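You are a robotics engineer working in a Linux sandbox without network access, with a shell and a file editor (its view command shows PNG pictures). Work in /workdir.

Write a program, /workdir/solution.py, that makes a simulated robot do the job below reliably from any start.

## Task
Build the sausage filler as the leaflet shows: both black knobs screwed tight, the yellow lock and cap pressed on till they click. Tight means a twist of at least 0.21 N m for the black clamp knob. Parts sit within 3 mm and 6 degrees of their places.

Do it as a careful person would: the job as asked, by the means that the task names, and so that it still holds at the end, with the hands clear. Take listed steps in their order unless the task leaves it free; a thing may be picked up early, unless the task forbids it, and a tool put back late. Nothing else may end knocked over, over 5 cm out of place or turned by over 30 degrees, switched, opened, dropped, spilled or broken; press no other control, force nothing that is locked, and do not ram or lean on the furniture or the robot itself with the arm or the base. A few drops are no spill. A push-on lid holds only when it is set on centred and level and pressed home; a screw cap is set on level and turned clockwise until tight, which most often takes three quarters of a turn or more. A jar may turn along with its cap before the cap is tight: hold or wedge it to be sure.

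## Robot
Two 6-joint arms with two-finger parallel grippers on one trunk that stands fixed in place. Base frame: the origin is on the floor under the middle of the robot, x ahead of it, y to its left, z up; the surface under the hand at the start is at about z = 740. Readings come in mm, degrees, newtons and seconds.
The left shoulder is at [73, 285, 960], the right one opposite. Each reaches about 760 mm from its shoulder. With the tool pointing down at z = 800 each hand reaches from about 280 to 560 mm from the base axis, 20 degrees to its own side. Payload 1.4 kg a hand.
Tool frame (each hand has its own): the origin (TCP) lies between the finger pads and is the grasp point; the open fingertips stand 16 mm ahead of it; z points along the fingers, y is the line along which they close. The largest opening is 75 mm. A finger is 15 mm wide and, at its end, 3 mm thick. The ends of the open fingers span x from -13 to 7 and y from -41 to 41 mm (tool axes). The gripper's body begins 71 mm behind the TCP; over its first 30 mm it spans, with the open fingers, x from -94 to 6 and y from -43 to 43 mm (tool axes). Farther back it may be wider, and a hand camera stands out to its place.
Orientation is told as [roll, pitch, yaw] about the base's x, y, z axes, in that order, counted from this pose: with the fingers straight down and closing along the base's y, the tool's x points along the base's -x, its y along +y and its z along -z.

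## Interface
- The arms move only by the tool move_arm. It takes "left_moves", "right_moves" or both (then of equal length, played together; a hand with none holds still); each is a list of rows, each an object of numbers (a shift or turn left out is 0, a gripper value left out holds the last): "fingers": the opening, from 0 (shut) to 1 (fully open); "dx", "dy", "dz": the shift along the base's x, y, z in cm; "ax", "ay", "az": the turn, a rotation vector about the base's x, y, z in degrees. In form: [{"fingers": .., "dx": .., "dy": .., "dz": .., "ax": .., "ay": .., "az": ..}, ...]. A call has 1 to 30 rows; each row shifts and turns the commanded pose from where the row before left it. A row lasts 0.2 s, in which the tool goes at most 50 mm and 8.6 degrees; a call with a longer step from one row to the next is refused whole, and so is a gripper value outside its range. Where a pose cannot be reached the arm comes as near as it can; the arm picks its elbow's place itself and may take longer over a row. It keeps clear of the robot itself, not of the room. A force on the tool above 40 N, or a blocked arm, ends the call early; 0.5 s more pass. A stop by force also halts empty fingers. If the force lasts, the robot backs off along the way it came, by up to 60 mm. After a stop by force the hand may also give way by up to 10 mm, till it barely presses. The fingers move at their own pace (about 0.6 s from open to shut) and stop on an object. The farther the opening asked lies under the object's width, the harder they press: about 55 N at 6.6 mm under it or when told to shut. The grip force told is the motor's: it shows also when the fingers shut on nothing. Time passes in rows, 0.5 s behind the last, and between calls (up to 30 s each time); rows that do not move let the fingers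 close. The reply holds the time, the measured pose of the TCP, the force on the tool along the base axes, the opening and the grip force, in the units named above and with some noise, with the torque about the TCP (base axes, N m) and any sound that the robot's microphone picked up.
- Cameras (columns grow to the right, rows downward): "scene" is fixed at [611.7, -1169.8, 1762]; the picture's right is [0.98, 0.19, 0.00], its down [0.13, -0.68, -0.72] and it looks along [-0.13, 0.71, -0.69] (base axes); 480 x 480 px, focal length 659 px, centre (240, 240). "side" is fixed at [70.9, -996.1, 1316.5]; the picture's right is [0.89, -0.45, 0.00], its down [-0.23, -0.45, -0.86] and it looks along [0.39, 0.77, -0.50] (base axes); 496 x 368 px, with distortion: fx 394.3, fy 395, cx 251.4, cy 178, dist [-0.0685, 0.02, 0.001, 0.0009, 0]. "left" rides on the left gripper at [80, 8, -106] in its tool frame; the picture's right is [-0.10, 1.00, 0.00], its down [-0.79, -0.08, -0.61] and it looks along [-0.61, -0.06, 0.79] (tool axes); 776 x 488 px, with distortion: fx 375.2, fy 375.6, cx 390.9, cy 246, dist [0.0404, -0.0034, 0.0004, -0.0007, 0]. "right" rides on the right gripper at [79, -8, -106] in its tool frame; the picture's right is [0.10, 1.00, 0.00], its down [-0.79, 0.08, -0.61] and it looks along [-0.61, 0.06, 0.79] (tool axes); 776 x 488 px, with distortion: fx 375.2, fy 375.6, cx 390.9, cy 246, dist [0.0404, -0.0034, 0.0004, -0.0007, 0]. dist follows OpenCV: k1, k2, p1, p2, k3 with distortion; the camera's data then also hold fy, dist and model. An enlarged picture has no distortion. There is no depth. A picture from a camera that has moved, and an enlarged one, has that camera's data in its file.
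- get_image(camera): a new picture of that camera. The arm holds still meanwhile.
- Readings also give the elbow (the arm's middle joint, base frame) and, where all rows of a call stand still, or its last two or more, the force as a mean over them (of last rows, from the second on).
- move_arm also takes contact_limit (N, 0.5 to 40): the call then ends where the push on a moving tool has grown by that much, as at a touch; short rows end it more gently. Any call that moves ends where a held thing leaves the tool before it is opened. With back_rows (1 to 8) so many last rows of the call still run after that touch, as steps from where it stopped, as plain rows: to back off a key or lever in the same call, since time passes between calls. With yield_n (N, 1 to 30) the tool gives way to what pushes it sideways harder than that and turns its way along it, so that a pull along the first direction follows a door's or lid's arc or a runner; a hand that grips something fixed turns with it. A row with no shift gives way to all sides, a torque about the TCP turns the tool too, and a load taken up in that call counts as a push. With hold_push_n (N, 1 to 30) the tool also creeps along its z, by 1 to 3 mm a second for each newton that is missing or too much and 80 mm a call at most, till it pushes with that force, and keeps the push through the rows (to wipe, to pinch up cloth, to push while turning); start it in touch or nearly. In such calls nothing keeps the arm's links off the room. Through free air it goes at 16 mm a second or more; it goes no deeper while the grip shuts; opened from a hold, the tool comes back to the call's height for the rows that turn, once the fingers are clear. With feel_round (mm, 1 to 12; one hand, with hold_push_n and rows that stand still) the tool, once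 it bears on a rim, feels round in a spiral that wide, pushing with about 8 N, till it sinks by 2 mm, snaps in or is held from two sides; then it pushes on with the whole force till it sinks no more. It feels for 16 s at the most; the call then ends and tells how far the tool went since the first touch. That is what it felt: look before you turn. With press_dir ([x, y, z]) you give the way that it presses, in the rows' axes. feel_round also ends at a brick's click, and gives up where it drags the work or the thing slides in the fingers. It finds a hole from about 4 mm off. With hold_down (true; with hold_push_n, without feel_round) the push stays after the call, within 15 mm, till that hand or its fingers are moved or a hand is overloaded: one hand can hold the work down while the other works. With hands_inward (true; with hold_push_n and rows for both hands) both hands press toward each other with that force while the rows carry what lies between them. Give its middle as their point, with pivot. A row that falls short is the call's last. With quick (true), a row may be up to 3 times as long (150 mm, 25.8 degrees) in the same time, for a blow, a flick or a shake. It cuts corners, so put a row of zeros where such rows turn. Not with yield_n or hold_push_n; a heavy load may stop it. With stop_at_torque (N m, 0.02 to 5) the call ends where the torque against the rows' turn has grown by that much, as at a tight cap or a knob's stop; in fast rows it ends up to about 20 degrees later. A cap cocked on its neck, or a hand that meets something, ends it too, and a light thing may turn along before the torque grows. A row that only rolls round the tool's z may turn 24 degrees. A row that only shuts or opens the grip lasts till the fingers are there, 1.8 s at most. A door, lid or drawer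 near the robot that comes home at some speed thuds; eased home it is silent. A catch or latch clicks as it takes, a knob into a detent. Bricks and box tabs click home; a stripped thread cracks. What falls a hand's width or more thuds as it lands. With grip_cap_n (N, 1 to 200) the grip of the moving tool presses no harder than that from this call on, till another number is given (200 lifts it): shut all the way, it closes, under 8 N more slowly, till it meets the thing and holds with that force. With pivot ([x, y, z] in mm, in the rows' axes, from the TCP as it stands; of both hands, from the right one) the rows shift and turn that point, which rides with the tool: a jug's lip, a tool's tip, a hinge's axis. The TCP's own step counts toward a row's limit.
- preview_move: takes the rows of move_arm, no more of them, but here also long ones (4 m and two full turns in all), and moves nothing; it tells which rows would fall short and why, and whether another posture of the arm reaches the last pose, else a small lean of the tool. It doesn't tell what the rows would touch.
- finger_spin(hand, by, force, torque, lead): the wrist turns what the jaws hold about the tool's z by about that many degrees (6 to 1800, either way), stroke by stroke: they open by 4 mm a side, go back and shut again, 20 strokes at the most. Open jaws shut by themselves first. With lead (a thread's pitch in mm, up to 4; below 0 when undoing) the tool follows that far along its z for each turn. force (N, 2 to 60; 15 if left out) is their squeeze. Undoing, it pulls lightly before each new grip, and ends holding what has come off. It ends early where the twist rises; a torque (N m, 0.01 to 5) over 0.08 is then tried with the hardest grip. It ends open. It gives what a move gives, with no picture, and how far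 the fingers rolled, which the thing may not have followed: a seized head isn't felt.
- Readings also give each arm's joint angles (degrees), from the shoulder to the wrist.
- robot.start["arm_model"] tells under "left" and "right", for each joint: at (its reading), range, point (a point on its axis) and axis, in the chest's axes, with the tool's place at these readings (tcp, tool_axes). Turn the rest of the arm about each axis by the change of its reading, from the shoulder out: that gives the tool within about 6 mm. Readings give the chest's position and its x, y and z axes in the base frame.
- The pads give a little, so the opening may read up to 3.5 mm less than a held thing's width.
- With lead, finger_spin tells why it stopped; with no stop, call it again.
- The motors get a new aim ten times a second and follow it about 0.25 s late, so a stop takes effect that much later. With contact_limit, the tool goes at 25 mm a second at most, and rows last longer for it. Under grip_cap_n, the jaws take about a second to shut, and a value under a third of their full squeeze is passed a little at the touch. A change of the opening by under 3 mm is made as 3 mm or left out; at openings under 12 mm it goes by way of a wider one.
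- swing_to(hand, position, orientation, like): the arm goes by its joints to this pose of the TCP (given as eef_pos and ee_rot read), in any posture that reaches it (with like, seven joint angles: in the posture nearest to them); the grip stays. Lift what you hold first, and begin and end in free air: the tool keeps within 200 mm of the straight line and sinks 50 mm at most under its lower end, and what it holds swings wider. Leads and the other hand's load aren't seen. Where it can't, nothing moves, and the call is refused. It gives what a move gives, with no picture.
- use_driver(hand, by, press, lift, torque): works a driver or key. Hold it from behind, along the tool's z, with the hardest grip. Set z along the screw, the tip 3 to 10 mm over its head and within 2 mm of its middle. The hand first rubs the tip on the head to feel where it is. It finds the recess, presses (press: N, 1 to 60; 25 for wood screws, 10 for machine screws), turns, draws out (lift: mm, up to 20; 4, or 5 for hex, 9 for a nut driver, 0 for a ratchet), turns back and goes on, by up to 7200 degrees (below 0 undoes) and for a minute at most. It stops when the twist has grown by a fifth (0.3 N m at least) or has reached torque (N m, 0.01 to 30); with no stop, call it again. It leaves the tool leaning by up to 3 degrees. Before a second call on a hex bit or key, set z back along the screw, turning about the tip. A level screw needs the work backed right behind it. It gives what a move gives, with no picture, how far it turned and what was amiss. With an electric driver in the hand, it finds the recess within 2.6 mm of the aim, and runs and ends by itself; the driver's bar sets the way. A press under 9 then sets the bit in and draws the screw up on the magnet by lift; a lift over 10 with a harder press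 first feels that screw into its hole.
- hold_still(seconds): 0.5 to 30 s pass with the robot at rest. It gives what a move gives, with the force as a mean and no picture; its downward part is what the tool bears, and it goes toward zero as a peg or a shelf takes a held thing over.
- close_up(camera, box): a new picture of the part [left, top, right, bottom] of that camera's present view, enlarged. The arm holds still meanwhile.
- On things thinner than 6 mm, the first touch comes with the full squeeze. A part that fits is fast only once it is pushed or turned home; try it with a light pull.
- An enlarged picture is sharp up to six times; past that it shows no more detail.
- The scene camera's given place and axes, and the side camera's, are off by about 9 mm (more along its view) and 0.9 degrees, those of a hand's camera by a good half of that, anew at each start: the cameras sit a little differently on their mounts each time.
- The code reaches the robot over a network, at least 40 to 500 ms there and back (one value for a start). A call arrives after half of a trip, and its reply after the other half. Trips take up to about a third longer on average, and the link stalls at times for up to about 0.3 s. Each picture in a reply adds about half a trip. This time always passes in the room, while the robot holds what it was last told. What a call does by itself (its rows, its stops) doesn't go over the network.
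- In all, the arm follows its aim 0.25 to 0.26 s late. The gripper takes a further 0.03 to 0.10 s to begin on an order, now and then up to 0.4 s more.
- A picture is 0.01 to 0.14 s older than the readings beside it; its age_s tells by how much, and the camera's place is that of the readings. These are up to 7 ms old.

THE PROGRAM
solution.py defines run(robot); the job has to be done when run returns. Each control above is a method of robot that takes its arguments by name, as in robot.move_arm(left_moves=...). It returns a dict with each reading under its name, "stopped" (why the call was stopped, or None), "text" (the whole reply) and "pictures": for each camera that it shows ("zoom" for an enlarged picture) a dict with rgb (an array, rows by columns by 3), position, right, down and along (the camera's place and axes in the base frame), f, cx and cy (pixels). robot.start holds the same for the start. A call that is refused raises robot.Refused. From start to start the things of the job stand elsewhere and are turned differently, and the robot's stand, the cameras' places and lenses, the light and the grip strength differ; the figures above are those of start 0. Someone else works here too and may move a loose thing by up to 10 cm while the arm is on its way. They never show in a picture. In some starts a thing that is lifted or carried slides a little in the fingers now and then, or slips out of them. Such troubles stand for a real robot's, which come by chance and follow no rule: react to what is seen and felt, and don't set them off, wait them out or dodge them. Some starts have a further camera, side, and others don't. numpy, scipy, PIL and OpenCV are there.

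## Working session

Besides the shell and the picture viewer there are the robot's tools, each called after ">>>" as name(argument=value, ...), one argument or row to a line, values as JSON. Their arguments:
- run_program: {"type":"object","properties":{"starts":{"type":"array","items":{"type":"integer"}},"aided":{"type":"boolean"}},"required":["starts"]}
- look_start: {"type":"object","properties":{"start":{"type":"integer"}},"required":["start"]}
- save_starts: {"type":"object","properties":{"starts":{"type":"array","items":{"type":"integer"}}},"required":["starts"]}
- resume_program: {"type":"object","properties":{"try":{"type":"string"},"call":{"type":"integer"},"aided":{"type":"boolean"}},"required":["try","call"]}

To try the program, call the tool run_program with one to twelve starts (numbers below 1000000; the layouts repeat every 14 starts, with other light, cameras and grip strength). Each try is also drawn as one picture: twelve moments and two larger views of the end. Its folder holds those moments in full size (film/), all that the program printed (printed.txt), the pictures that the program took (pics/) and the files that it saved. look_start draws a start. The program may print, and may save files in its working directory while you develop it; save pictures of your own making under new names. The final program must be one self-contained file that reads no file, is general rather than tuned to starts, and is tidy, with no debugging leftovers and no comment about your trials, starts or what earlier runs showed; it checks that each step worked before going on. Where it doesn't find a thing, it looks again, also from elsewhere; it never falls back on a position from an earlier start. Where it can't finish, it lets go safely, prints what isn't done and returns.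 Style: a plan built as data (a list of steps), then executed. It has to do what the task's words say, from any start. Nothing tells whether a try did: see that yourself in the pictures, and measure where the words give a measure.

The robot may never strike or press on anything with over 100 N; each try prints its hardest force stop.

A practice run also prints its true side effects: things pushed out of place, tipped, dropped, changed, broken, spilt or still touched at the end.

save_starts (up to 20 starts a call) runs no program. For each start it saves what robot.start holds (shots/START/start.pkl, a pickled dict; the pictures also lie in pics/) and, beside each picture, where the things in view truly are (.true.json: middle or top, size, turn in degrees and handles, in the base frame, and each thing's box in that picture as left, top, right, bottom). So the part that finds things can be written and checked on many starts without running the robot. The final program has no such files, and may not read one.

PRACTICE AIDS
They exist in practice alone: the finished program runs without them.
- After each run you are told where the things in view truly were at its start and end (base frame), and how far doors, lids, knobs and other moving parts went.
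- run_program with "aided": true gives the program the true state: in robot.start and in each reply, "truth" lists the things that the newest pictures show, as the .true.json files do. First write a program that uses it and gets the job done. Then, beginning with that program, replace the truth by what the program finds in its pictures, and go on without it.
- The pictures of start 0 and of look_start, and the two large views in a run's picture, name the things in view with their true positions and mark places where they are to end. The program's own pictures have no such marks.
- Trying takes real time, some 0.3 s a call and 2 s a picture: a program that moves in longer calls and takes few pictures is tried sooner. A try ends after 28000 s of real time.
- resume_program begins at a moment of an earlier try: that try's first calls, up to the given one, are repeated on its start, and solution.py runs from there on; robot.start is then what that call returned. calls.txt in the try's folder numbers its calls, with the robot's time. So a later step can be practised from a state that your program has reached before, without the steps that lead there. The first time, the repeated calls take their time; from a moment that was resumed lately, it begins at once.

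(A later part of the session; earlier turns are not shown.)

```bash
cd /workdir && cat src/m_skills.py
```

```text
# ---------------------------------------------------------------- looking closely

def refit(views, body, others, reach, guesses=(), level=False):
    """Corrects a body's pose, or one of some further guesses at it, that may be off by the reach.

    Gives the support of its edges, and their number.
    """
    view, tries = views[-1], []
    for guess in (body.at, *guesses):
        start = Body(body.shape, guess)
        ray = unit(start.middle - view.eye)
        for step in [np.zeros(3), *slide(view, start, others, reach)[:3]]:
            step = step - level * ray * step[2] * ray[2] / max(ray[2] ** 2, 0.3)
            trial = Body(body.shape, shift(*step) @ guess, body.slack)
            support, count = fit(views, [trial], others, (3, 1.5, 0.7, 0.5))[0]
            tries.append((support * count / (count + 12) - 0.006 * norm(trial.middle - body.middle), support, count, trial.at))
    _, support, count, body.at = max(tries, key=lambda item: item[0])
    return support, count


def refit_work(view, work, others, reach, least=0.55):
    """Corrects the pose of the work if a view gives it at least that much support; a poor fit is tried farther off."""
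    moved, ray = copy.copy(work), unit(work.middle - view.eye)
    support, count = refit([view], moved, others, reach)
    if support < 0.68 and count > 100:
        guesses = [shift(*away * ray) @ at for at in (work.at, moved.at) for away in (-10, 10)]
        support, count = refit([view], moved, others, 22, [work.at, *guesses])
    if support > least and count > 100:
        work.at = moved.at
    return work.at is moved.at


def reconciled(part, seen, own, other):
    """Shifts of the work, each with a pose of the part, that may square two cameras' views of it.

    The other camera has seen it elsewhere. Each is least sure along its own line of sight.
    """
    step = seen.middle - part.middle
    at = shift(*-step) @ seen.at if norm(between(part.at, seen.at)[3:5]) > 2.5 else part.at
    across, aside = (way - other * (way @ other) for way in (step, own))
    found = [0 * step]
    for gap in (own * (across @ aside) / (aside @ aside + 0.05), step, across, across - 3.5 * other, across + 3.5 * other):
        if all(norm(gap - old) > 1.5 for old in found):
            found.append(gap)
    return [(-gap, at) for gap in found] + [(0 * step, shift(*step) @ at)] * (norm(step) > 1.5)


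def seen_from_afar(views, arm, part, former, others):
    """Where the other hand's views may show a part by the work.

    If it does not fit well nearby, it is also sought farther off, as it stood before the last look, slid and leaning.
    """
    swings = arm.tool @ PIVOTS @ inverse(arm.tool) if part is arm.held and part.shape.reach > 40 else PIVOTS[:0]
    near, far = (Body(part.shape, part.at, (2, 2, 2, 1, 1, 1)) for _ in range(2))
    if refit(views, near, others, 9, swings @ part.at)[0] > 0.7:
        return [near]
    slid = [at @ shift(x) for x in (-16, 16) for at in swings @ part.at if part.kind is BRIDGE]
    leaning_poses = [part.at @ spin @ turn("x", 6) @ inverse(spin) for spin in spins(8)]
    refit(views, far, others, 26, [former, *swings @ former, *swings @ part.at, *slid, *leaning_poses])
    return [near, far][:1 + (norm(between(near.at, far.at)[:5]) > 2)]


def borne_out(support, count):
    """Whether so much support of so many edges is more than chance would give."""
    return support > 0.33 + 12 / (count + 18)


def nearest_turn(kind, at, wanted):
    """Of the poses that look like this one, the one that is turned most like the wanted one."""
    if kind.symmetry is ROUND:
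        return at @ turn("z", bearing((inverse(at) @ wanted)[:, 0]))
    return min(at @ kind.symmetry, key=lambda other: norm(between(other, wanted)[3:]))


def grips_well(arm, grip):
    return abs(arm.opening - grip.width + 1.5) < 4


def headway(part, grip):
    """How far a hand has to rise from a part to be clear of it."""
    return max(30, part.skin[:, 2].max() + 15 - (part.at @ grip.tool)[2, 3])


def sits_well(offset, step):
    """Whether a part that far from its seat lies on it, or only as far over it as a later push or turn will take it."""
    upright = norm(offset[3:5]) < (3 if step.drop else 5.5) and abs(offset[5]) * (step.kind is WHEEL) < 4.5
    return upright and norm(offset[:2]) < 5 and -3 < offset[2] < step.stop + 3


def box(body, margin):
    return carry(body.at, around(body.shape.middle, (body.shape.high - body.shape.low) / 2 + margin))


# ---------------------------------------------------------------- the work

ATTEMPTS = 6
# How a part may swing about the pads that hold it.
PIVOTS = np.array([shift(z=10) @ turn("y", swing) @ shift(z=-10) for swing in (-10, -5, 5, 10)])
# The flange's way into its slot: x, y and height from the slot's mouth, its roll, and the force on it.
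SIDLE = ((6, -2.8, 6, 8, None), (6, -2.8, -3, 8, (0, 0, -0.5)), (6, 1, -3, 8, (0, 2, -1)), (-5, 1, -5, 8, (-4, 1.5, -1)),
         (-3, 0.5, -11, 5, (-2.5, 0.5, -1.5)), (0, 0, -16, 0, (0, 0, -0.5)))


class Builder:
    """Does the steps of the plan."""

    def __init__(self, robot):
        self.rig, self.scene, self.watcher, self.move = Rig(robot), None, None, None
        self.arms, self.troubled = self.rig.arms, False
        self.troubles = Setback, robot.Refused, ValueError, cv2.error

    def do(self, step):
        """Does a step; after a setback it backs out, looks round and tries again. Tells whether it is done."""
        for attempt in range(ATTEMPTS):
            try:
                self.troubled = attempt > 0
                if self.troubled:
                    self.back_out()
                    self.look_round()
                getattr(self, step.action)(step)
                return True
            except self.troubles as setback:
                print(f"Setback: {setback}.")
        return False

    def back_out(self):
        """Lifts both hands clear, puts back what they hold and brings them to rest."""
        for arm in self.arms:
            move = self.move if arm.held else None
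            if move and not grips_well(arm, move.grip):
                arm.held = None
            self.rig.follow({arm: np.array([arm.joints] * 2)}, free=False)
            if not arm.held and arm.opening > 4:
                self.rig.fingers(arm, freed(move.grip) if move else arm.opening + 8)
            self.rise(arm, 130 if arm.held else np.clip(TABLE + 290 - arm.tool[2, 3], 0, 60))
        if any(arm.held for arm in self.arms):
            self.move.grip.cost += 1
            self.lay_down(replace(self.move, goal=self.move.source), self.move.grip.approach)
        self.rest()

    def rest(self, step=None):
        """Brings both hands up and away from the work."""
        arm = self.rig.other(self.watcher or self.arms[0])
        if self.scene:
            self.travel(arm, rest_posture(arm))

    def give_up(self):
        """Puts down what the hands hold and brings them clear, as far as that can be done."""
        for _ in range(3):
            with contextlib.suppress(*self.troubles):
                return self.back_out()

    # ---- getting about

    def drive(self, arm, goal):
        """Brings an arm to these joint angles round all that is in its way. Tells whether there is such a way."""
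        for margin, pace in ((16, 26 if arm.held else 34), (4, 14)):
            way = route(arm, goal, [*self.scene.obstacles(arm.held), Limb(self.rig.other(arm))], margin)
            if way and not self.rig.follow({arm: joined(*way)}, pace):
                raise Setback(f"the {arm.name} hand was stopped on its way")
            if way:
                self.rig.regain(arm)
                return True
        return False

    def retire(self, arm):
        return np.abs(arm.joints - rest_posture(arm)).max() < 5 or self.drive(arm, rest_posture(arm))

    def travel(self, arm, goal):
        """Brings an arm to these joint angles, the other one out of its way first."""
        other, self.watcher = self.rig.other(arm), None
        if not self.retire(other) and not (self.retire(arm) and self.retire(other)):
            raise Setback(f"there is no free way for the {other.name} hand")
        if np.abs(arm.joints - goal).max() > 0.5 and not self.drive(arm, goal):
            if not (self.retire(arm) and self.drive(arm, goal)):
                raise Setback(f"there is no free way for the {arm.name} hand")

    def spread(self, arm, gap):
        """Sets the gap of the empty fingers, after drawing back if they lack the room."""
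        if abs(gap - arm.opening) > 3:
            if min(clearance(arm, arm.joints, opening, self.scene.obstacles())[0]
                   for opening in np.linspace(arm.opening, gap, 8)) < 8:
                self.travel(arm, rest_posture(arm))
            self.rig.fingers(arm, gap)

    def glide(self, arm, tool, pace=10.0, **options):
        """Moves the tool along a straight line. Tells whether the move ran to its end."""
        return self.rig.follow({arm: arm.reach(straight(arm.tool, tool))}, pace, **options)

    def rise(self, arm, height, pace=10.0):
        """Moves the tool straight up, or down, as far as the arm allows."""
        path = arm.solve(np.array([shift(z=z) @ arm.tool for z in np.linspace(0, height, int(abs(height) / 5) + 2)]))
        path = path[np.minimum.accumulate(headroom(path)) > min(headroom(path[0]) - 0.5, 1)]
        return len(path) < 2 or self.rig.follow({arm: path}, pace, free=False)

    def settle(self, arm, tool, point, tolerance, tries=6, free=True):
        """Corrects the joints' stick and slip till a point of the tool would meet its goal by the shoulder's lift alone.

        The wrist, whose steps are the finest, stands in for the other joints where it can.
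        """
        for _ in range(tries):
            rates, wanted = arm.rates(arm.joints, point), arm.reach(tool) - arm.joints
            for idle in ([0, 2, 5], [0, 2], [0], [2], []):
                moves = wanted.copy()
                moves[idle] = 0
                moves[[1, 3, 4]] += np.linalg.solve(rates[[1, 3, 4]].T, (wanted - moves) @ rates)
                twist = between(arm.tools(arm.joints + moves), tool)[3:]
                if norm(twist[:2]) < 1.2 and abs(twist[2]) < 0.8:
                    break
            moves[1] *= abs(moves[1] * rates[1, 2]) > 1.8
            if not moves[[0, 1, 2, 5]].any() and norm(moves @ rates) < tolerance:
                return
            if not self.rig.follow({arm: arm.joints + [0 * moves, moves]}, 5, free=free) or norm(arm.force) > 25:
                raise Setback(f"the {arm.name} hand meets something")

    def dipped(self, arm, joints, point, depth):
        """The joints after the shoulder alone has lowered a point of the tool by that much."""
        return joints - (0, depth / arm.rates(joints, point)[1, 2], 0, 0, 0, 0)

    # ---- seeing

    def survey(self, step):
        """Learns the arms' errors and finds all things."""
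        for arm in self.arms:
            if arm.opening < WIDEST - 3:
                self.rig.fingers(arm, WIDEST)
        measure_cameras(self.rig)
        shots = sweep(self.rig)
        scene = Scene(calibrate_on_base(self.rig, spot_base(shots)[:2, 3]))
        scene.take_in(shots)
        scene.map_boards(self.arms)
        self.scene = scene
        for _ in range(2):
            if any(map(scene.lacks, KINDS)):
                self.look_round()

    def look_round(self):
        """Finds the base and the loose parts anew."""
        scene = self.scene
        if scene:
            for arm in self.arms:
                self.spread(arm, 0)
            top = max(body.skin[:, 2].max() for body in (scene.base, *scene.parts))
            shots = sweep(self.rig, next(SWEEP_OFFSETS), top + 47)
            scene.move_base(spot_base(shots, scene.work() if scene.built else None))
            scene.take_in(shots)
            scene.map_boards(self.arms)

    def overlook(self, arm):
        """Finds the base anew from above, near where it is taken to be."""
        middle = carry(self.scene.base.at, (0, 0, 50))
        choices = vantages(arm, middle, (280, 450), (-15, 35))
        choices = choices[arm.tools(choices)[:, 2, 3] > 1000]
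        for goal in choices[np.argsort(strain(arm, choices))[:30:10]]:
            self.travel(arm, goal)
            view = self.rig.look(arm)
            support, camera = sight_base(view, middle[:2], self.scene.work())
            if support > 0.7:
                return self.scene.move_base(levelled(view.camera.at @ inverse(camera)))
        raise Setback("the base is not where it was")

    def sight(self, arm, part, reach):
        """Corrects a lying part's pose by a close view. Tells whether it is there."""
        view = self.rig.look(arm, box(part, reach))
        ray = unit(part.middle - view.eye)
        unsure = reach > 10 and ray[2] > -0.6 and part.kind is not PISTON
        guesses = [shift(*away * ray[:2]) @ part.at for away in (-14, -7, 7, 14) if unsure]
        if part.kind is LOCK and reach > 10:
            guesses += [at @ shift(z=20) @ turn("y", 180) for at in (part.at, *guesses)]
        seen, others = Body(part.shape, part.at, (4, 4, 2, 0.06, 0.06, 8)), self.scene.bodies(part)
        support, count = refit([view], seen, others, reach, guesses, True)
        if part.kind is WASHER and support < 0.8:
            tipped = Body(part.shape, seen.at, (3, 3, 1.5, 5, 5, 1))
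            leaning_poses = [shift(*at[:2, 3], TABLE + 4.2) @ spin @ turn("x", 21) for at in (seen.at, part.at) for spin in spins(8)]
            better = refit([view], tipped, others, 5, leaning_poses, True)
            if better[0] > support + 0.05 and lean(tipped.at) > 8:
                support, count = better
                seen.at = part.stance = nearest_turn(WASHER, tipped.at, part.at)
        found = borne_out(support, count)
        if found:
            part.at = seen.at
        if found and part.kind is PISTON and not part.toppled:
            self.sight_square(arm, part)
        return found

    def sight_square(self, arm, piston, trust=0.0):
        """Corrects the piston's turn by a close look at its spindle's square end; each degree of change costs the trust."""
        view = self.rig.look(arm, carry(piston.at, around((0, 0, 165), (12, 12, 18))))
        tries = []
        for spin in range(-45, 45, 15):
            end = Body(SPINDLE_END, piston.at @ turn("z", spin), (8, 8, 3, 0.1, 0.1, 8))
            support, count = refit([view], end, arm.hand(), 5)
            change = bearing((inverse(piston.at) @ end.at)[:, 0])
            if support > 0.55 and count > 60:
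                tries.append((support - trust * abs(change), change))
        piston.at = piston.at @ turn("z", max(tries, default=(0, 0))[1])

    def sight_held(self, arm, reach, view=None):
        """Corrects the held part's pose in the fingers. Tells whether it was made out."""
        view, back = copy.copy(view or self.rig.look(arm, box(arm.held, reach))), inverse(arm.tool)
        view.camera = Body(None, arm.mount)
< truncated lines 304-529 >
....opening > ROD_RADIUS
        self.rig.fingers(arm, 34)
        gaps = [((arm.tool if holds_rod else reached) - tool)[:2, 3] for tool in tools[1:-1]]
        self.scene.move_base(min(((norm(gap), shift(*gap) @ at) for gap, at in zip(gaps, draw.poses)), key=lambda item: item[0])[1])
        if holds_rod:
            self.glide(arm, arm.tool @ inverse(tools[-2]) @ tools[-1], 8)
        self.rise(arm, 120, 20)
        self.overlook(arm)

    # ---- fitting

    def tool_for(self, arm, seat, height):
        return self.scene.base.at @ shift(z=height) @ seat @ inverse(arm.grip)

    def offset(self, part, seat):
        """Where a part is from its seat, in the base's axes."""
        return between(seat, inverse(self.scene.base.at) @ part.at)

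    def hover(self, arm, seat, entry, tolerance, free):
        """Holds a part just over an opening, such that the shoulder alone would lower it in."""
        mouth, point = arm.reach(self.tool_for(arm, seat, entry - 0.5)), arm.grip[:3, 3]
        self.settle(arm, arm.tools(self.dipped(arm, mouth, point, -4)), point, tolerance, 5 if free else 2, free)

    def dip(self, arm, seat, height):
        """Brings the held part to that height by the shoulder alone; the other joints stay stuck where they are."""
        goal = self.dipped(arm, arm.joints, arm.grip[:3, 3], self.offset(arm.held, seat)[2] - height)
        self.rig.follow({arm: np.array([arm.joints, goal])}, 2, free=False)

    def sidle(self, arm, seat, entry, attempt):
        """Sets a corner of the nozzle's flange between the slot's lips, and slides it along the back wall till it drops in.

        Tells whether the hand has the room for that, from one side or the other.
        """
        axes, obstacles = self.scene.base.at[:3, :3], self.scene.obstacles(arm.held)
        first = np.sign((arm.shoulder - arm.held.middle) @ axes[:, 0]) * (-1) ** attempt
        for side in (first, -first):
            tools = [self.tool_for(arm, shift(side * x, y) @ seat @ turn("z", side * roll), entry + z) for x, y, z, roll, _ in SIDLE]
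            joints = arm.solve(np.array(tools))
            if headroom(joints).min() > 1 and clearance(arm, joints, arm.opening, obstacles).min() > -4:
                self.glide(arm, tools[0], 4)
                self.settle(arm, tools[0], arm.grip[:3, 3], 1.0)
                for tool, (*_, push) in zip(tools[1:], SIDLE[1:]):
                    self.glide(arm, tool, 2, free=False, force=axes @ np.multiply(push, (side, 1, 1)))
                return True
        return False

    def stir(self, arm, seat):
        """Leads the held part round in a small spiral while it bears lightly on a rim; the wheel is also turned to and fro."""
        ways = np.linspace(0.3, 1, 26)[:, None] * spins(9)[np.arange(26) % 9, :3, 0]
        ways[-1] = 0
        height, twist = self.offset(arm.held, seat)[2] - 1, 12 * (arm.held.kind is WHEEL)
        path = arm.reach(np.array([shift(*1.5 * way) @ self.tool_for(arm, seat @ turn("z", twist * way[0]), height) for way in ways]))
        self.rig.send({arm: arm.aims(path, 1.8 * ways - 2.5 * UP)}, 3)

    def engage(self, arm, seat, entry, depth, host, free):
        """Sets the held part into an opening that begins at the entry's height; tries anew where it lands on the rim.

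        Gives the seat, moved to where the host has the opening.
        """
        part, spot, aim = arm.held, seat[:3, 3] + entry * UP, seat
        inside, play = (depth + 2.8, 9 if part.kind in (BARREL, PISTON) else 4) if depth < entry else (depth + 1.5, 1.3)
        for attempt in range(14):
            self.hover(arm, aim, entry, 2.0, free)
            if attempt % 4 == 3:
                self.watch(arm, spot, entry)
            if not self.compare(arm, part, spot, host):
                self.watch(arm, spot, entry)
                if not self.compare(arm, part, spot, host):
                    raise Setback(f"the {part.kind.name} cannot be made out over the base")
            change = host.seat @ inverse(host.place) if host else np.eye(4)
            yaw = wrap(bearing(change[:, 0]) + 30 * (attempt // 3), 90)
            aim = nudged(seat, (*(carry(change, spot) - spot)[:2], 0, 0, 0, yaw * (part.kind is WHEEL)))
            if part.kind is not NOZZLE or not self.sidle(arm, aim, entry, attempt):
                scatter = CHANCE.normal(0, min(0.12 * attempt, 0.7) * (depth < entry), 2)
                self.hover(arm, shift(*scatter) @ aim, entry, 0.6, free)
                self.dip(arm, aim, depth)
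                if self.offset(part, aim)[2] > inside and depth < entry:
                    self.stir(arm, aim)
                if self.offset(part, aim)[2] > inside:
                    self.dip(arm, aim, depth)
            offset = self.offset(part, aim)
            if offset[2] < inside and norm(offset[:2]) < play:
                return aim
            self.dip(arm, aim, entry + 5)
        raise Setback(f"the {part.kind.name} does not go in")

    def lower(self, arm, seat, height):
        """Slides the engaged part down to that height, a short way at a time. Tells whether it got near."""
        push, offset = 0, self.offset(arm.held, seat)
        while offset[2] > height + 2 and push < 10:
            aside, before = self.scene.base.at[:3, :2] @ offset[:2], offset[2]
            self.glide(arm, shift(*aside / 2) @ self.tool_for(arm, seat, max(height, before - 14)), 5,
                       free=False, force=-push * UP)
            offset = self.offset(arm.held, seat)
            push += 3 * (offset[2] > before - 4)
        return offset[2] < height + 6

    def insert(self, arm, step, seat):
        """Lowers the held part onto its seat through the openings that it has yet to pass. Tells whether it got there."""
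        def before(entry):
            return self.offset(arm.held, seat)[2] > entry - 3.5

        if before(step.entries[0]):
            self.compare(arm, arm.held, seat[:3, 3] + step.entries[0] * UP)
            self.glide(arm, self.tool_for(arm, seat, step.entries[0] + 4), 4)
        for entry, after, host in zip(step.entries, (*step.entries[1:], None), (*step.hosts, None, None)):
            floor = after + 3 if after else step.stop + step.drop
            host = next((part for part in self.scene.built if part.kind is host), None)
            aim = self.engage(arm, seat, entry, max(entry - 6, floor), host, entry == step.entries[0]) if before(entry) else seat
            if not self.lower(arm, aim, floor):
                return False
        if step.kind is WHEEL:
            self.square_up(arm, seat, host)
        return True

    def square_up(self, arm, seat, piston):
        """Turns the wheel to and fro by its play on the spindle, so that both end square to the base."""
        for yaw in (6, -6, 0):
            self.glide(arm, self.tool_for(arm, seat @ turn("z", yaw), 1), 8, free=False)
        piston.seat = piston.place

    def left_at_work(self, step):
        """Looks whether a part that is missed, or was last seen there, lies at the step's seat. Gives it and a move for it."""
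        scene, stage = self.scene, staged(step, self.scene.base.at)
        near = [part for part in scene.lying(step.kind) if part.middle[2] > TABLE + 25 and scene.base.gaps(part.skin).min() < 60]
        if not self.troubled or not near and not scene.lacks(step.kind):
            return None
        scene.parts = [part for part in scene.parts if part not in near]
        part = Part(step.kind, stage.seat)
        move = plan_move(self.arms, part, stage.seat, stage.rise, *[scene.obstacles()] * 2)
        if not move:
            return None
        arm, part.at = move.arm, move.goal
        self.spread(arm, freed(move.grip))
        self.travel(arm, arm.reach(shift(z=headway(part, move.grip)) @ move.goal @ move.grip.tool))
        self.watch(arm, step.seat[:3, 3] + step.entries[0] * UP, stage.rise)
        if self.inspect(arm, part, [*(other.at for other in near), move.goal, shift(z=-step.release) @ move.goal]):
            view = self.rig.look(arm)
            if judge(view, hue_mask(view, part.kind.hue), part.kind, part.at, [*arm.hand(), *scene.bodies()], 2.5)[0] > 0.4:
                scene.parts.append(part)
                return part, move
        return None

    def bring(self, step):
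        """Fetches a part and holds it over its seat. Gives it and its move."""
        move = self.fetch(step)
        arm, self.rig.clicked = move.arm, False
        self.travel(arm, arm.reach(shift(z=step.entries[0] + 14 - step.release) @ move.goal @ inverse(arm.grip)))
        self.sight_held(arm, 8)
        self.watch(arm, step.seat[:3, 3] + step.entries[0] * UP, step.entries[0] + 14)
        return arm.held, move

    def fit_part(self, step):
        """Sets a part on its seat, and mends that as long as it does not sit well."""
        part, move = self.left_at_work(step) or self.bring(step)
        arm, top = move.arm, step.entries[0] + 14
        seat = nearest_turn(step.kind, step.seat, inverse(self.scene.base.at) @ move.goal)
        for _ in range(4):
            if arm.held and not self.insert(arm, step, seat):
                self.rise(arm, top - self.offset(part, seat)[2], 6)
                continue
            if arm.held:
                self.let_go(arm, move.grip, headway(part, move.grip))
            if not self.inspect(arm, part, [part.at, self.scene.base.at @ seat]):
                raise Setback(f"the {part.kind.name} is not to be seen on its seat")
            if part.kind is PISTON:
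                self.sight_square(arm, part, 0.003)
            offset = self.offset(part, seat)
            if sits_well(offset, step):
                part.place, part.seat = seat, nudged(seat, offset * (0, 0, step.stop > 0, 0, 0, part.kind is PISTON))
                return
            if step.kind is RING:
                arm = self.nudge(part, seat)
            else:
                wedged = norm(offset[:2]) < 8 and offset[2] < step.entries[0] - 10
                axis = (part.at @ inverse(self.scene.base.at @ seat))[:3, 2]
                self.glide(arm, shift(*headway(part, move.grip) * axis) @ part.at @ move.grip.tool, 6)
                self.grasp(arm, part, replace(move.grip, skew=None), 6 if wedged else top - offset[2])
        raise Setback(f"the {part.kind.name} does not sit well")

    def nudge(self, ring, seat):
        """Pushes a ring that hangs on the cup's ledge from within towards its low side. Gives the arm that did it."""
        way, floor = unit(ring.at[:3, 2] * (1, 1, 0)), carry(self.scene.base.at, seat[:3, 3])
        arm, tool = plan_press(self.arms, floor + 2 * UP + 6 * way, self.scene.obstacles(ring), 36)
        tool = shift(*-2 * UP - 6 * way) @ self.come_over(arm, tool, 36, 30)
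        self.glide(arm, tool, 4, free=False, force=-1.5 * UP)
        self.glide(arm, shift(*(15 - 6 * abs(way @ tool[:3, 1])) * way) @ tool, 2, free=False, force=2 * way - 1.5 * UP)
        self.glide(arm, tool, 3, free=False)
        self.rise(arm, 45)
        self.watch(arm, seat[:3, 3], 0)
        return arm

    def inspect(self, arm, part, guesses):
        """Finds a part that was let go at the work, at one of these poses. Tells whether it was made out."""
        for part.at in guesses[::-1]:
            spot = carry(inverse(self.scene.base.at) @ part.at, part.shape.middle)
            if self.compare(arm, part, spot + part.shape.middle[2] * (part.kind is not NOZZLE) * UP):
                return True
        return False

    # ---- pressing and screwing

    def come_over(self, arm, tool, gap, height):
        """Brings the empty hand to that height over a pose at the work. Gives that pose as the hand then sees it."""
        on_base = inverse(self.scene.base.at) @ tool
        self.spread(arm, gap)
        self.travel(arm, arm.reach(shift(z=height) @ tool))
        self.sight_work(arm)
        return self.scene.base.at @ on_base

    def press(self, step):
        """Presses a part home with the shut fingertips, harder and harder till it clicks."""
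        part = self.scene.part_on(step.seat)
        arm, tool = plan_press(self.arms, carry(part.at, (0, 0, part.shape.high[2])), self.scene.obstacles(part))
        tool = self.come_over(arm, tool, 0, 15)
        self.settle(arm, shift(z=5) @ tool, np.array([0, 0, 16.0]), 1.0)
        self.glide(arm, shift(z=-1) @ tool, 2, free=False)
        home = shift(z=-self.offset(part, part.place)[2]) @ tool
        for force in (8, 15, 22, 29, 36, 44):
            if self.rig.clicked or not self.glide(arm, home, 2, rest=4, free=False, force=-force * UP):
                break
        self.glide(arm, arm.tool, rest=5, free=False)
        self.rise(arm, 25)
        if not self.rig.clicked:
            raise Setback(f"the {part.kind.name} has not clicked")
        part.seat = part.place

    def tighten(self, step):
        """Screws a knob down stroke by stroke till the twist shows that it is tight."""
        scene, rig, knob = self.scene, self.rig, self.scene.part_on(step.seat)
        arm, tools = plan_strokes(self.arms, scene.base.at @ knob.place, scene.obstacles(knob))
        middle = len(tools) // 2
        tools = self.come_over(arm, tools[middle], 46, 26) @ inverse(tools[middle]) @ tools
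        self.glide(arm, tools[middle], 6)

        def swing_to(last):
            first = np.argmin([norm(between(arm.tool, tool)) for tool in tools])
            passed = np.linspace(first, last, abs(last - first) + 1).astype(int)
            rig.follow({arm: np.vstack([arm.joints, arm.reach(tools[passed])])}, 48)

        for _ in range(13 * 72 // (len(tools) - 3)):
            swing_to(0)
            self.settle(arm, tools[0], np.array([0, 0, 10.0]), 1.5, 3)
            rig.fingers(arm, 0)
            if abs(arm.opening - 28.5) > 4:
                raise Setback("the fingers missed the knob")
            rig.follow({arm: arm.reach(tools[:3])}, 30, 1, free=False, force=-1.5 * UP)
            loose = arm.torque[2] < 0.3 and rig.follow({arm: arm.reach(tools[2:-3])}, 44, 1, free=False, force=-1.5 * UP,
                                                       stop_at_torque=0.22)
            tight = (not loose or arm.torque[2] > 0.3) and self.wring(arm, scene.base.at @ knob.place)
            self.glide(arm, arm.tool, free=False)
            rig.fingers(arm, 44)
            if tight:
                swing_to(middle)
                self.rise(arm, 26)
                knob.seat = knob.place
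                return
        raise Setback("the knob does not get tight")

    def wring(self, arm, axis):
        """Turns on a little about an upright axis. Tells whether the twist rose to that of a tight knob."""
        start, twists = inverse(axis) @ arm.tool, []
        for angle in np.arange(2, 15, 2):
            self.rig.send({arm: arm.aims(arm.reach([axis @ turn("z", -angle) @ start]))}, 3)
            twists.append(arm.torque[2])
            if min(twists[-2:]) > 0.42:
                break
        return np.sort(twists)[-2:].mean() > 0.33
```

```bash
cd /workdir && sed -n 296,535p src/m_skills.py
```

```text
            if support > 0.55 and count > 60:
                tries.append((support - trust * abs(change), change))
        piston.at = piston.at @ turn("z", max(tries, default=(0, 0))[1])

    def sight_held(self, arm, reach, view=None):
        """Corrects the held part's pose in the fingers. Tells whether it was made out."""
        view, back = copy.copy(view or self.rig.look(arm, box(arm.held, reach))), inverse(arm.tool)
        view.camera = Body(None, arm.mount)
        others = [Body(body.shape, back @ body.at) for body in (*arm.hand(), *self.scene.bodies(arm.held))]
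        seen = Body(arm.held.shape, arm.grip, (1.5, 0.5, 1.5, 1, 3, 1))
        found = borne_out(*refit([view], seen, others, reach, PIVOTS @ arm.grip))
        if found:
            arm.hold(arm.held, arm.tool @ seen.at)
        return found

    def sight_work(self, arm):
        """Corrects the pose of the base and all that is built on it."""
        work = self.scene.work()
        if not refit_work(self.rig.look(arm), work, [*arm.hand(), *self.scene.loose], 10):
            raise Setback("the base is not where it was")
        self.scene.move_base(work.at)

    def watch(self, arm, spot, sink):
        """Brings the other hand's camera to where it sees this hand's work, if there is such a place."""
        watcher = self.rig.other(arm)
        self.spread(watcher, 0)
        for post in watch_posts(watcher, arm, self.scene, carry(self.scene.base.at, spot), sink)[:4]:
            with contextlib.suppress(Setback):
                if self.drive(watcher, post):
                    self.watcher = watcher
                    return

    def compare(self, arm, part, spot, host=None):
        """Looks at the work and at a part by it, most closely round a spot, and corrects both poses.

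        A host is a built-in part whose seat is corrected too. Tells whether all was made out.
        """
        scene, rig = self.scene, self.rig
        close = around(carry(scene.base.at, spot), np.array([1, 1, 0.5]) * min(part.shape.reach + 8, 50))
        views, former = [rig.look(arm), rig.look(arm, close)], part.at
        if part is arm.held:
            self.sight_held(arm, 4, views[part.shape.reach < 50])
        work, seen = scene.work(part), Body(part.shape, part.at, (1, 1, 1, 1, 1, 1) if part is arm.held else (3, 3, 3, 3, 3, 4))
        others = [*arm.hand(), *(body for body in scene.loose if body is not part)]
        refit_work(views[0], work, [seen, *others], 10)
        camera, starts = Body(None, np.eye(4)), [(np.zeros(3), seen.at)]
        if self.watcher:
            far = [rig.look(self.watcher, np.vstack([box(scene.base, 0), box(part, 0)])), rig.look(self.watcher, close)]
            moved = Body(work.shape, work.at, (5, 5, 5, 0.4, 0.4, 0.7))
            refit_work(far[0], moved, [seen, *others], 16, 0)
            camera = far[0].camera = far[1].camera = Body(None, work.at @ inverse(moved.at) @ far[0].camera.at)
            views, starts = views + far, []
            rays = [unit(close.mean(0) - view.eye) for view in views[::2]]
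            for moved in seen_from_afar(far, arm, part, former, [work, *others]):
                starts += reconciled(seen, moved, *rays)
                if part is arm.held and norm(moved.middle - seen.middle) > 9:
                    slipped = Body(part.shape, moved.at, (3, 3, 3, 3, 3, 3))
                    refit(views[:1], slipped, [work, *others], 12, [shift(*away * rays[1]) @ moved.at for away in (-6, 6)])
                    starts += reconciled(slipped, moved, *rays)
            camera.slack = 5, 5, 5, 0.4, 0.4, 0.4
        poses, tries = (work.at, camera.at), []
        for step, seen.at in starts:
            work.at, camera.at = shift(*step) @ poses
            supports = fit(views, [work, seen], others, (2.5, 1.2, 0.6))
            tries.append((sum(support * count / (count + 30) for support, count in supports), supports, work.at, seen.at, camera.at))
        _, supports, work.at, seen.at, camera.at = max(tries, key=lambda item: item[0])
        least = 0.56 if part is arm.held and part.kind is not PISTON else 0.42
        if supports[0][0] < 0.58 or supports[1][0] < least or not all(borne_out(*support) for support in supports):
            return False
        if host:
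            upright = work.at @ nudged(host.place, between(host.place, host.seat) * (0, 0, 0, 0, 0, 1))
            work.shape, moved = scene.work(host).shape, Body(host.shape, upright, (0.4, 0.4, 0.3, 0.2, 0.2, 1))
            if borne_out(*fit(views, [work, seen, moved], others, (2, 1, 0.5))[2]):
                host.seat = inverse(work.at) @ moved.at
        scene.move_base(work.at)
        if part is arm.held:
            arm.hold(part, seen.at)
        else:
            part.at = nearest_turn(part.kind, seen.at, part.at)
        return True

    # ---- taking and setting down

    def take(self, part, move):
        """Picks a part up. Tells whether it lay as the move expects; if not, the move has to be planned anew."""
        arm, grip = move.arm, move.grip
        self.move, part.at, part.stance = move, move.source, move.source
        self.spread(arm, grip.opening)
        grip.cost += 1
        self.travel(arm, arm.reach(shift(z=HOVER) @ part.at @ grip.approach))
        grip.cost -= 1
        if not self.sight(arm, part, 16):
            raise Setback(f"the {part.kind.name} is not where it was")
        change = between(move.source, part.at)
        if norm(change[:3]) > 12 or norm(change[3:]) > 7:
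            part.lay(part.at)
            return False
        grip.cost += 1
        self.glide(arm, shift(z=16) @ part.at @ grip.approach)
        self.sight(arm, part, 5)
        self.grasp(arm, part, grip, HOVER)
        grip.cost -= 1
        return True

    def grasp(self, arm, part, grip, height):
        """Comes down on a part from just above it, shuts the fingers and lifts it by that height."""
        tool = part.at @ grip.approach
        self.settle(arm, shift(z=16) @ tool, np.zeros(3), 2.0, 2)
        self.glide(arm, tool, 6)
        self.settle(arm, tool, np.zeros(3), 2.2, 3)
        self.rig.fingers(arm, 0)
        if not grips_well(arm, grip):
            raise Setback(f"the fingers missed the {part.kind.name}")
        held = inverse(arm.tool) @ tool @ inverse(grip.tool)
        arm.hold(part, arm.tool @ nudged(held, between(held, inverse(grip.tool)) * (0, 1, 0, 1, 0, 1)))
        self.rise(arm, height)
        if not self.sight_held(arm, 6) or not grips_well(arm, grip):
            raise Setback(f"the {part.kind.name} is not in the fingers")

    def let_go(self, arm, grip, height):
        arm.held = None
        self.glide(arm, arm.tool, free=False)
        self.rig.fingers(arm, freed(grip))
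        self.rise(arm, height)

    def lay_down(self, move, hold):
        """Sets the held part down at the move's goal, with the tool at that pose on it."""
        arm, part, self.move = move.arm, move.arm.held, move
        self.travel(arm, arm.reach(shift(z=HOVER) @ move.goal @ hold))
        self.rise(arm, carry(move.goal, part.shape.skin)[:, 2].min() - 2 - part.skin[:, 2].min(), 6)
        self.let_go(arm, move.grip, HOVER)
        part.stance = move.goal
        part.lay(part.at)
        if not self.sight(arm, part, 16):
            raise Setback(f"the {part.kind.name} is not where it was laid")
        part.lay(part.at)

    def park(self, part, taken=False, step=None, depth=2):
        """Lays a part on a free spot outside the cells that are taken, other parts out of its way first."""
        scene, stage = self.scene, staged(step or last_fitting(part.kind), self.scene.site)
        for _ in range(4):
            others = [other for other in scene.loose if other is not part]
            move = plan_parking(self.arms, scene, part, taken | scene.bench(), scene.obstacles(), stage)
            if move and self.take(part, move):
                return self.lay_down(move, move.grip.tool)
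            if not move:
                move = depth and plan_parking(self.arms, scene, part, taken | scene.bench(), scene.obstacles(*others), stage)
                if not move:
                    break
                blockers, needed = in_the_way(move, HOVER, others)
                for blocker in blockers:
                    self.park(blocker, taken | needed, depth=depth - 1)
        raise Stuck(f"the {part.kind.name} cannot be moved")

    def uncover(self, kind):
        """Looks again for a part that has not been seen, then behind the larger loose parts."""
        covers = sorted(self.scene.loose, key=lambda part: -part.shape.reach)[:2]
        for cover in (None, *covers):
            if not self.scene.lying(kind):
                if cover in self.scene.loose:
                    self.park(cover, footprint(cover, 60))
                self.rest()
                self.look_round()
        if not self.scene.lying(kind):
            raise Setback(f"the {kind.name} is not to be seen")

    def fetch(self, step):
        """Takes a part for a step in such a way that it can be built in. Gives the move."""
        scene = self.scene

        def easiest(*ignored):
            moves = [(plan_move(self.arms, part, stage.seat, stage.rise, *[scene.obstacles(part, *ignored)] * 2), part)
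                     for part in scene.lying(step.kind)]
            return min(moves, key=lambda item: item[0].cost if item[0] else np.inf)

        self.uncover(step.kind)
        for _ in range(6):
            stage = staged(step, scene.base.at)
            move, part = easiest()
            if move and self.take(part, move):
                return move
            if not move:
                move, part = easiest(*scene.loose)
                others = [other for other in scene.loose if other is not part]
                blockers, needed = in_the_way(move, stage.rise, others) if move else ([], False)
                for blocker in blockers:
                    self.park(blocker, needed)
                if not blockers:
                    self.park(part, step=step)
        raise Setback(f"the {step.kind.name} cannot be taken")

    # ---- making room for the work

    def place_base(self, step):
        """Draws the base by its rods to where the hands can do all steps well, loose parts out of its way first."""
        scene, needs = self.scene, bench_needs()
        for pulls in (2, 2, 2, 1, 1):
            hitches = ((draw, plan_hitch(self.arms, draw, scene.obstacles(scene.base, *draw.in_the_way)))
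                       for draw in plan_draws(self.arms, scene, needs, pulls))
            draw = next((draw for draw, hitch in hitches if hitch), None)
            if draw is None:
                break
            scene.planned = draw.goal
            for part in draw.in_the_way:
                self.park(part, draw.swept)
            for part in crowded(self.arms, scene, scene.loose, draw.goal, 12):
                with contextlib.suppress(Stuck):
                    self.park(part, draw.swept)
            hitch = plan_hitch(self.arms, draw, scene.obstacles(scene.base))
            if hitch:
                self.pull(*hitch, draw)
        scene.planned = None

    def clear_bench(self, step):
        """Moves away the loose parts that the growing filler would shut in."""
        for part in crowded(self.arms, self.scene, self.scene.loose, self.scene.base.at, 4):
            with contextlib.suppress(Stuck):
                self.park(part)

    def pull(self, arm, tools, draw):
        """Holds a rod and leads it across the table, with more force where the hand stays behind."""
        self.spread(arm, 34)
        self.travel(arm, arm.reach(tools[0]))
        self.glide(arm, tools[1], 8)
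        self.rig.fingers(arm, 0)
        if abs(arm.opening - 2 * ROD_RADIUS + 1) > 3.5:
            raise Setback("the fingers missed the rod")
        way, force, reached = unit((tools[-2] - tools[1])[:3, 3]), 8.0, arm.tool
        for tool in (*tools[2:-1], *[tools[-2]] * 4):
            if (tools[-2] - arm.tool)[:3, 3] @ way < 4 or not self.glide(arm, tool, 7, free=False, force=force * way):
                break
            force, reached = np.clip(force + 0.25 * (tool - arm.tool)[:3, 3] @ way, 0, 20), arm.tool
        self.glide(arm, arm.tool, free=False)
        holds_rod = arm.opening > ROD_RADIUS
        self.rig.fingers(arm, 34)
        gaps = [((arm.tool if holds_rod else reached) - tool)[:2, 3] for tool in tools[1:-1]]
        self.scene.move_base(min(((norm(gap), shift(*gap) @ at) for gap, at in zip(gaps, draw.poses)), key=lambda item: item[0])[1])
        if holds_rod:
            self.glide(arm, arm.tool @ inverse(tools[-2]) @ tools[-1], 8)
        self.rise(arm, 120, 20)
```

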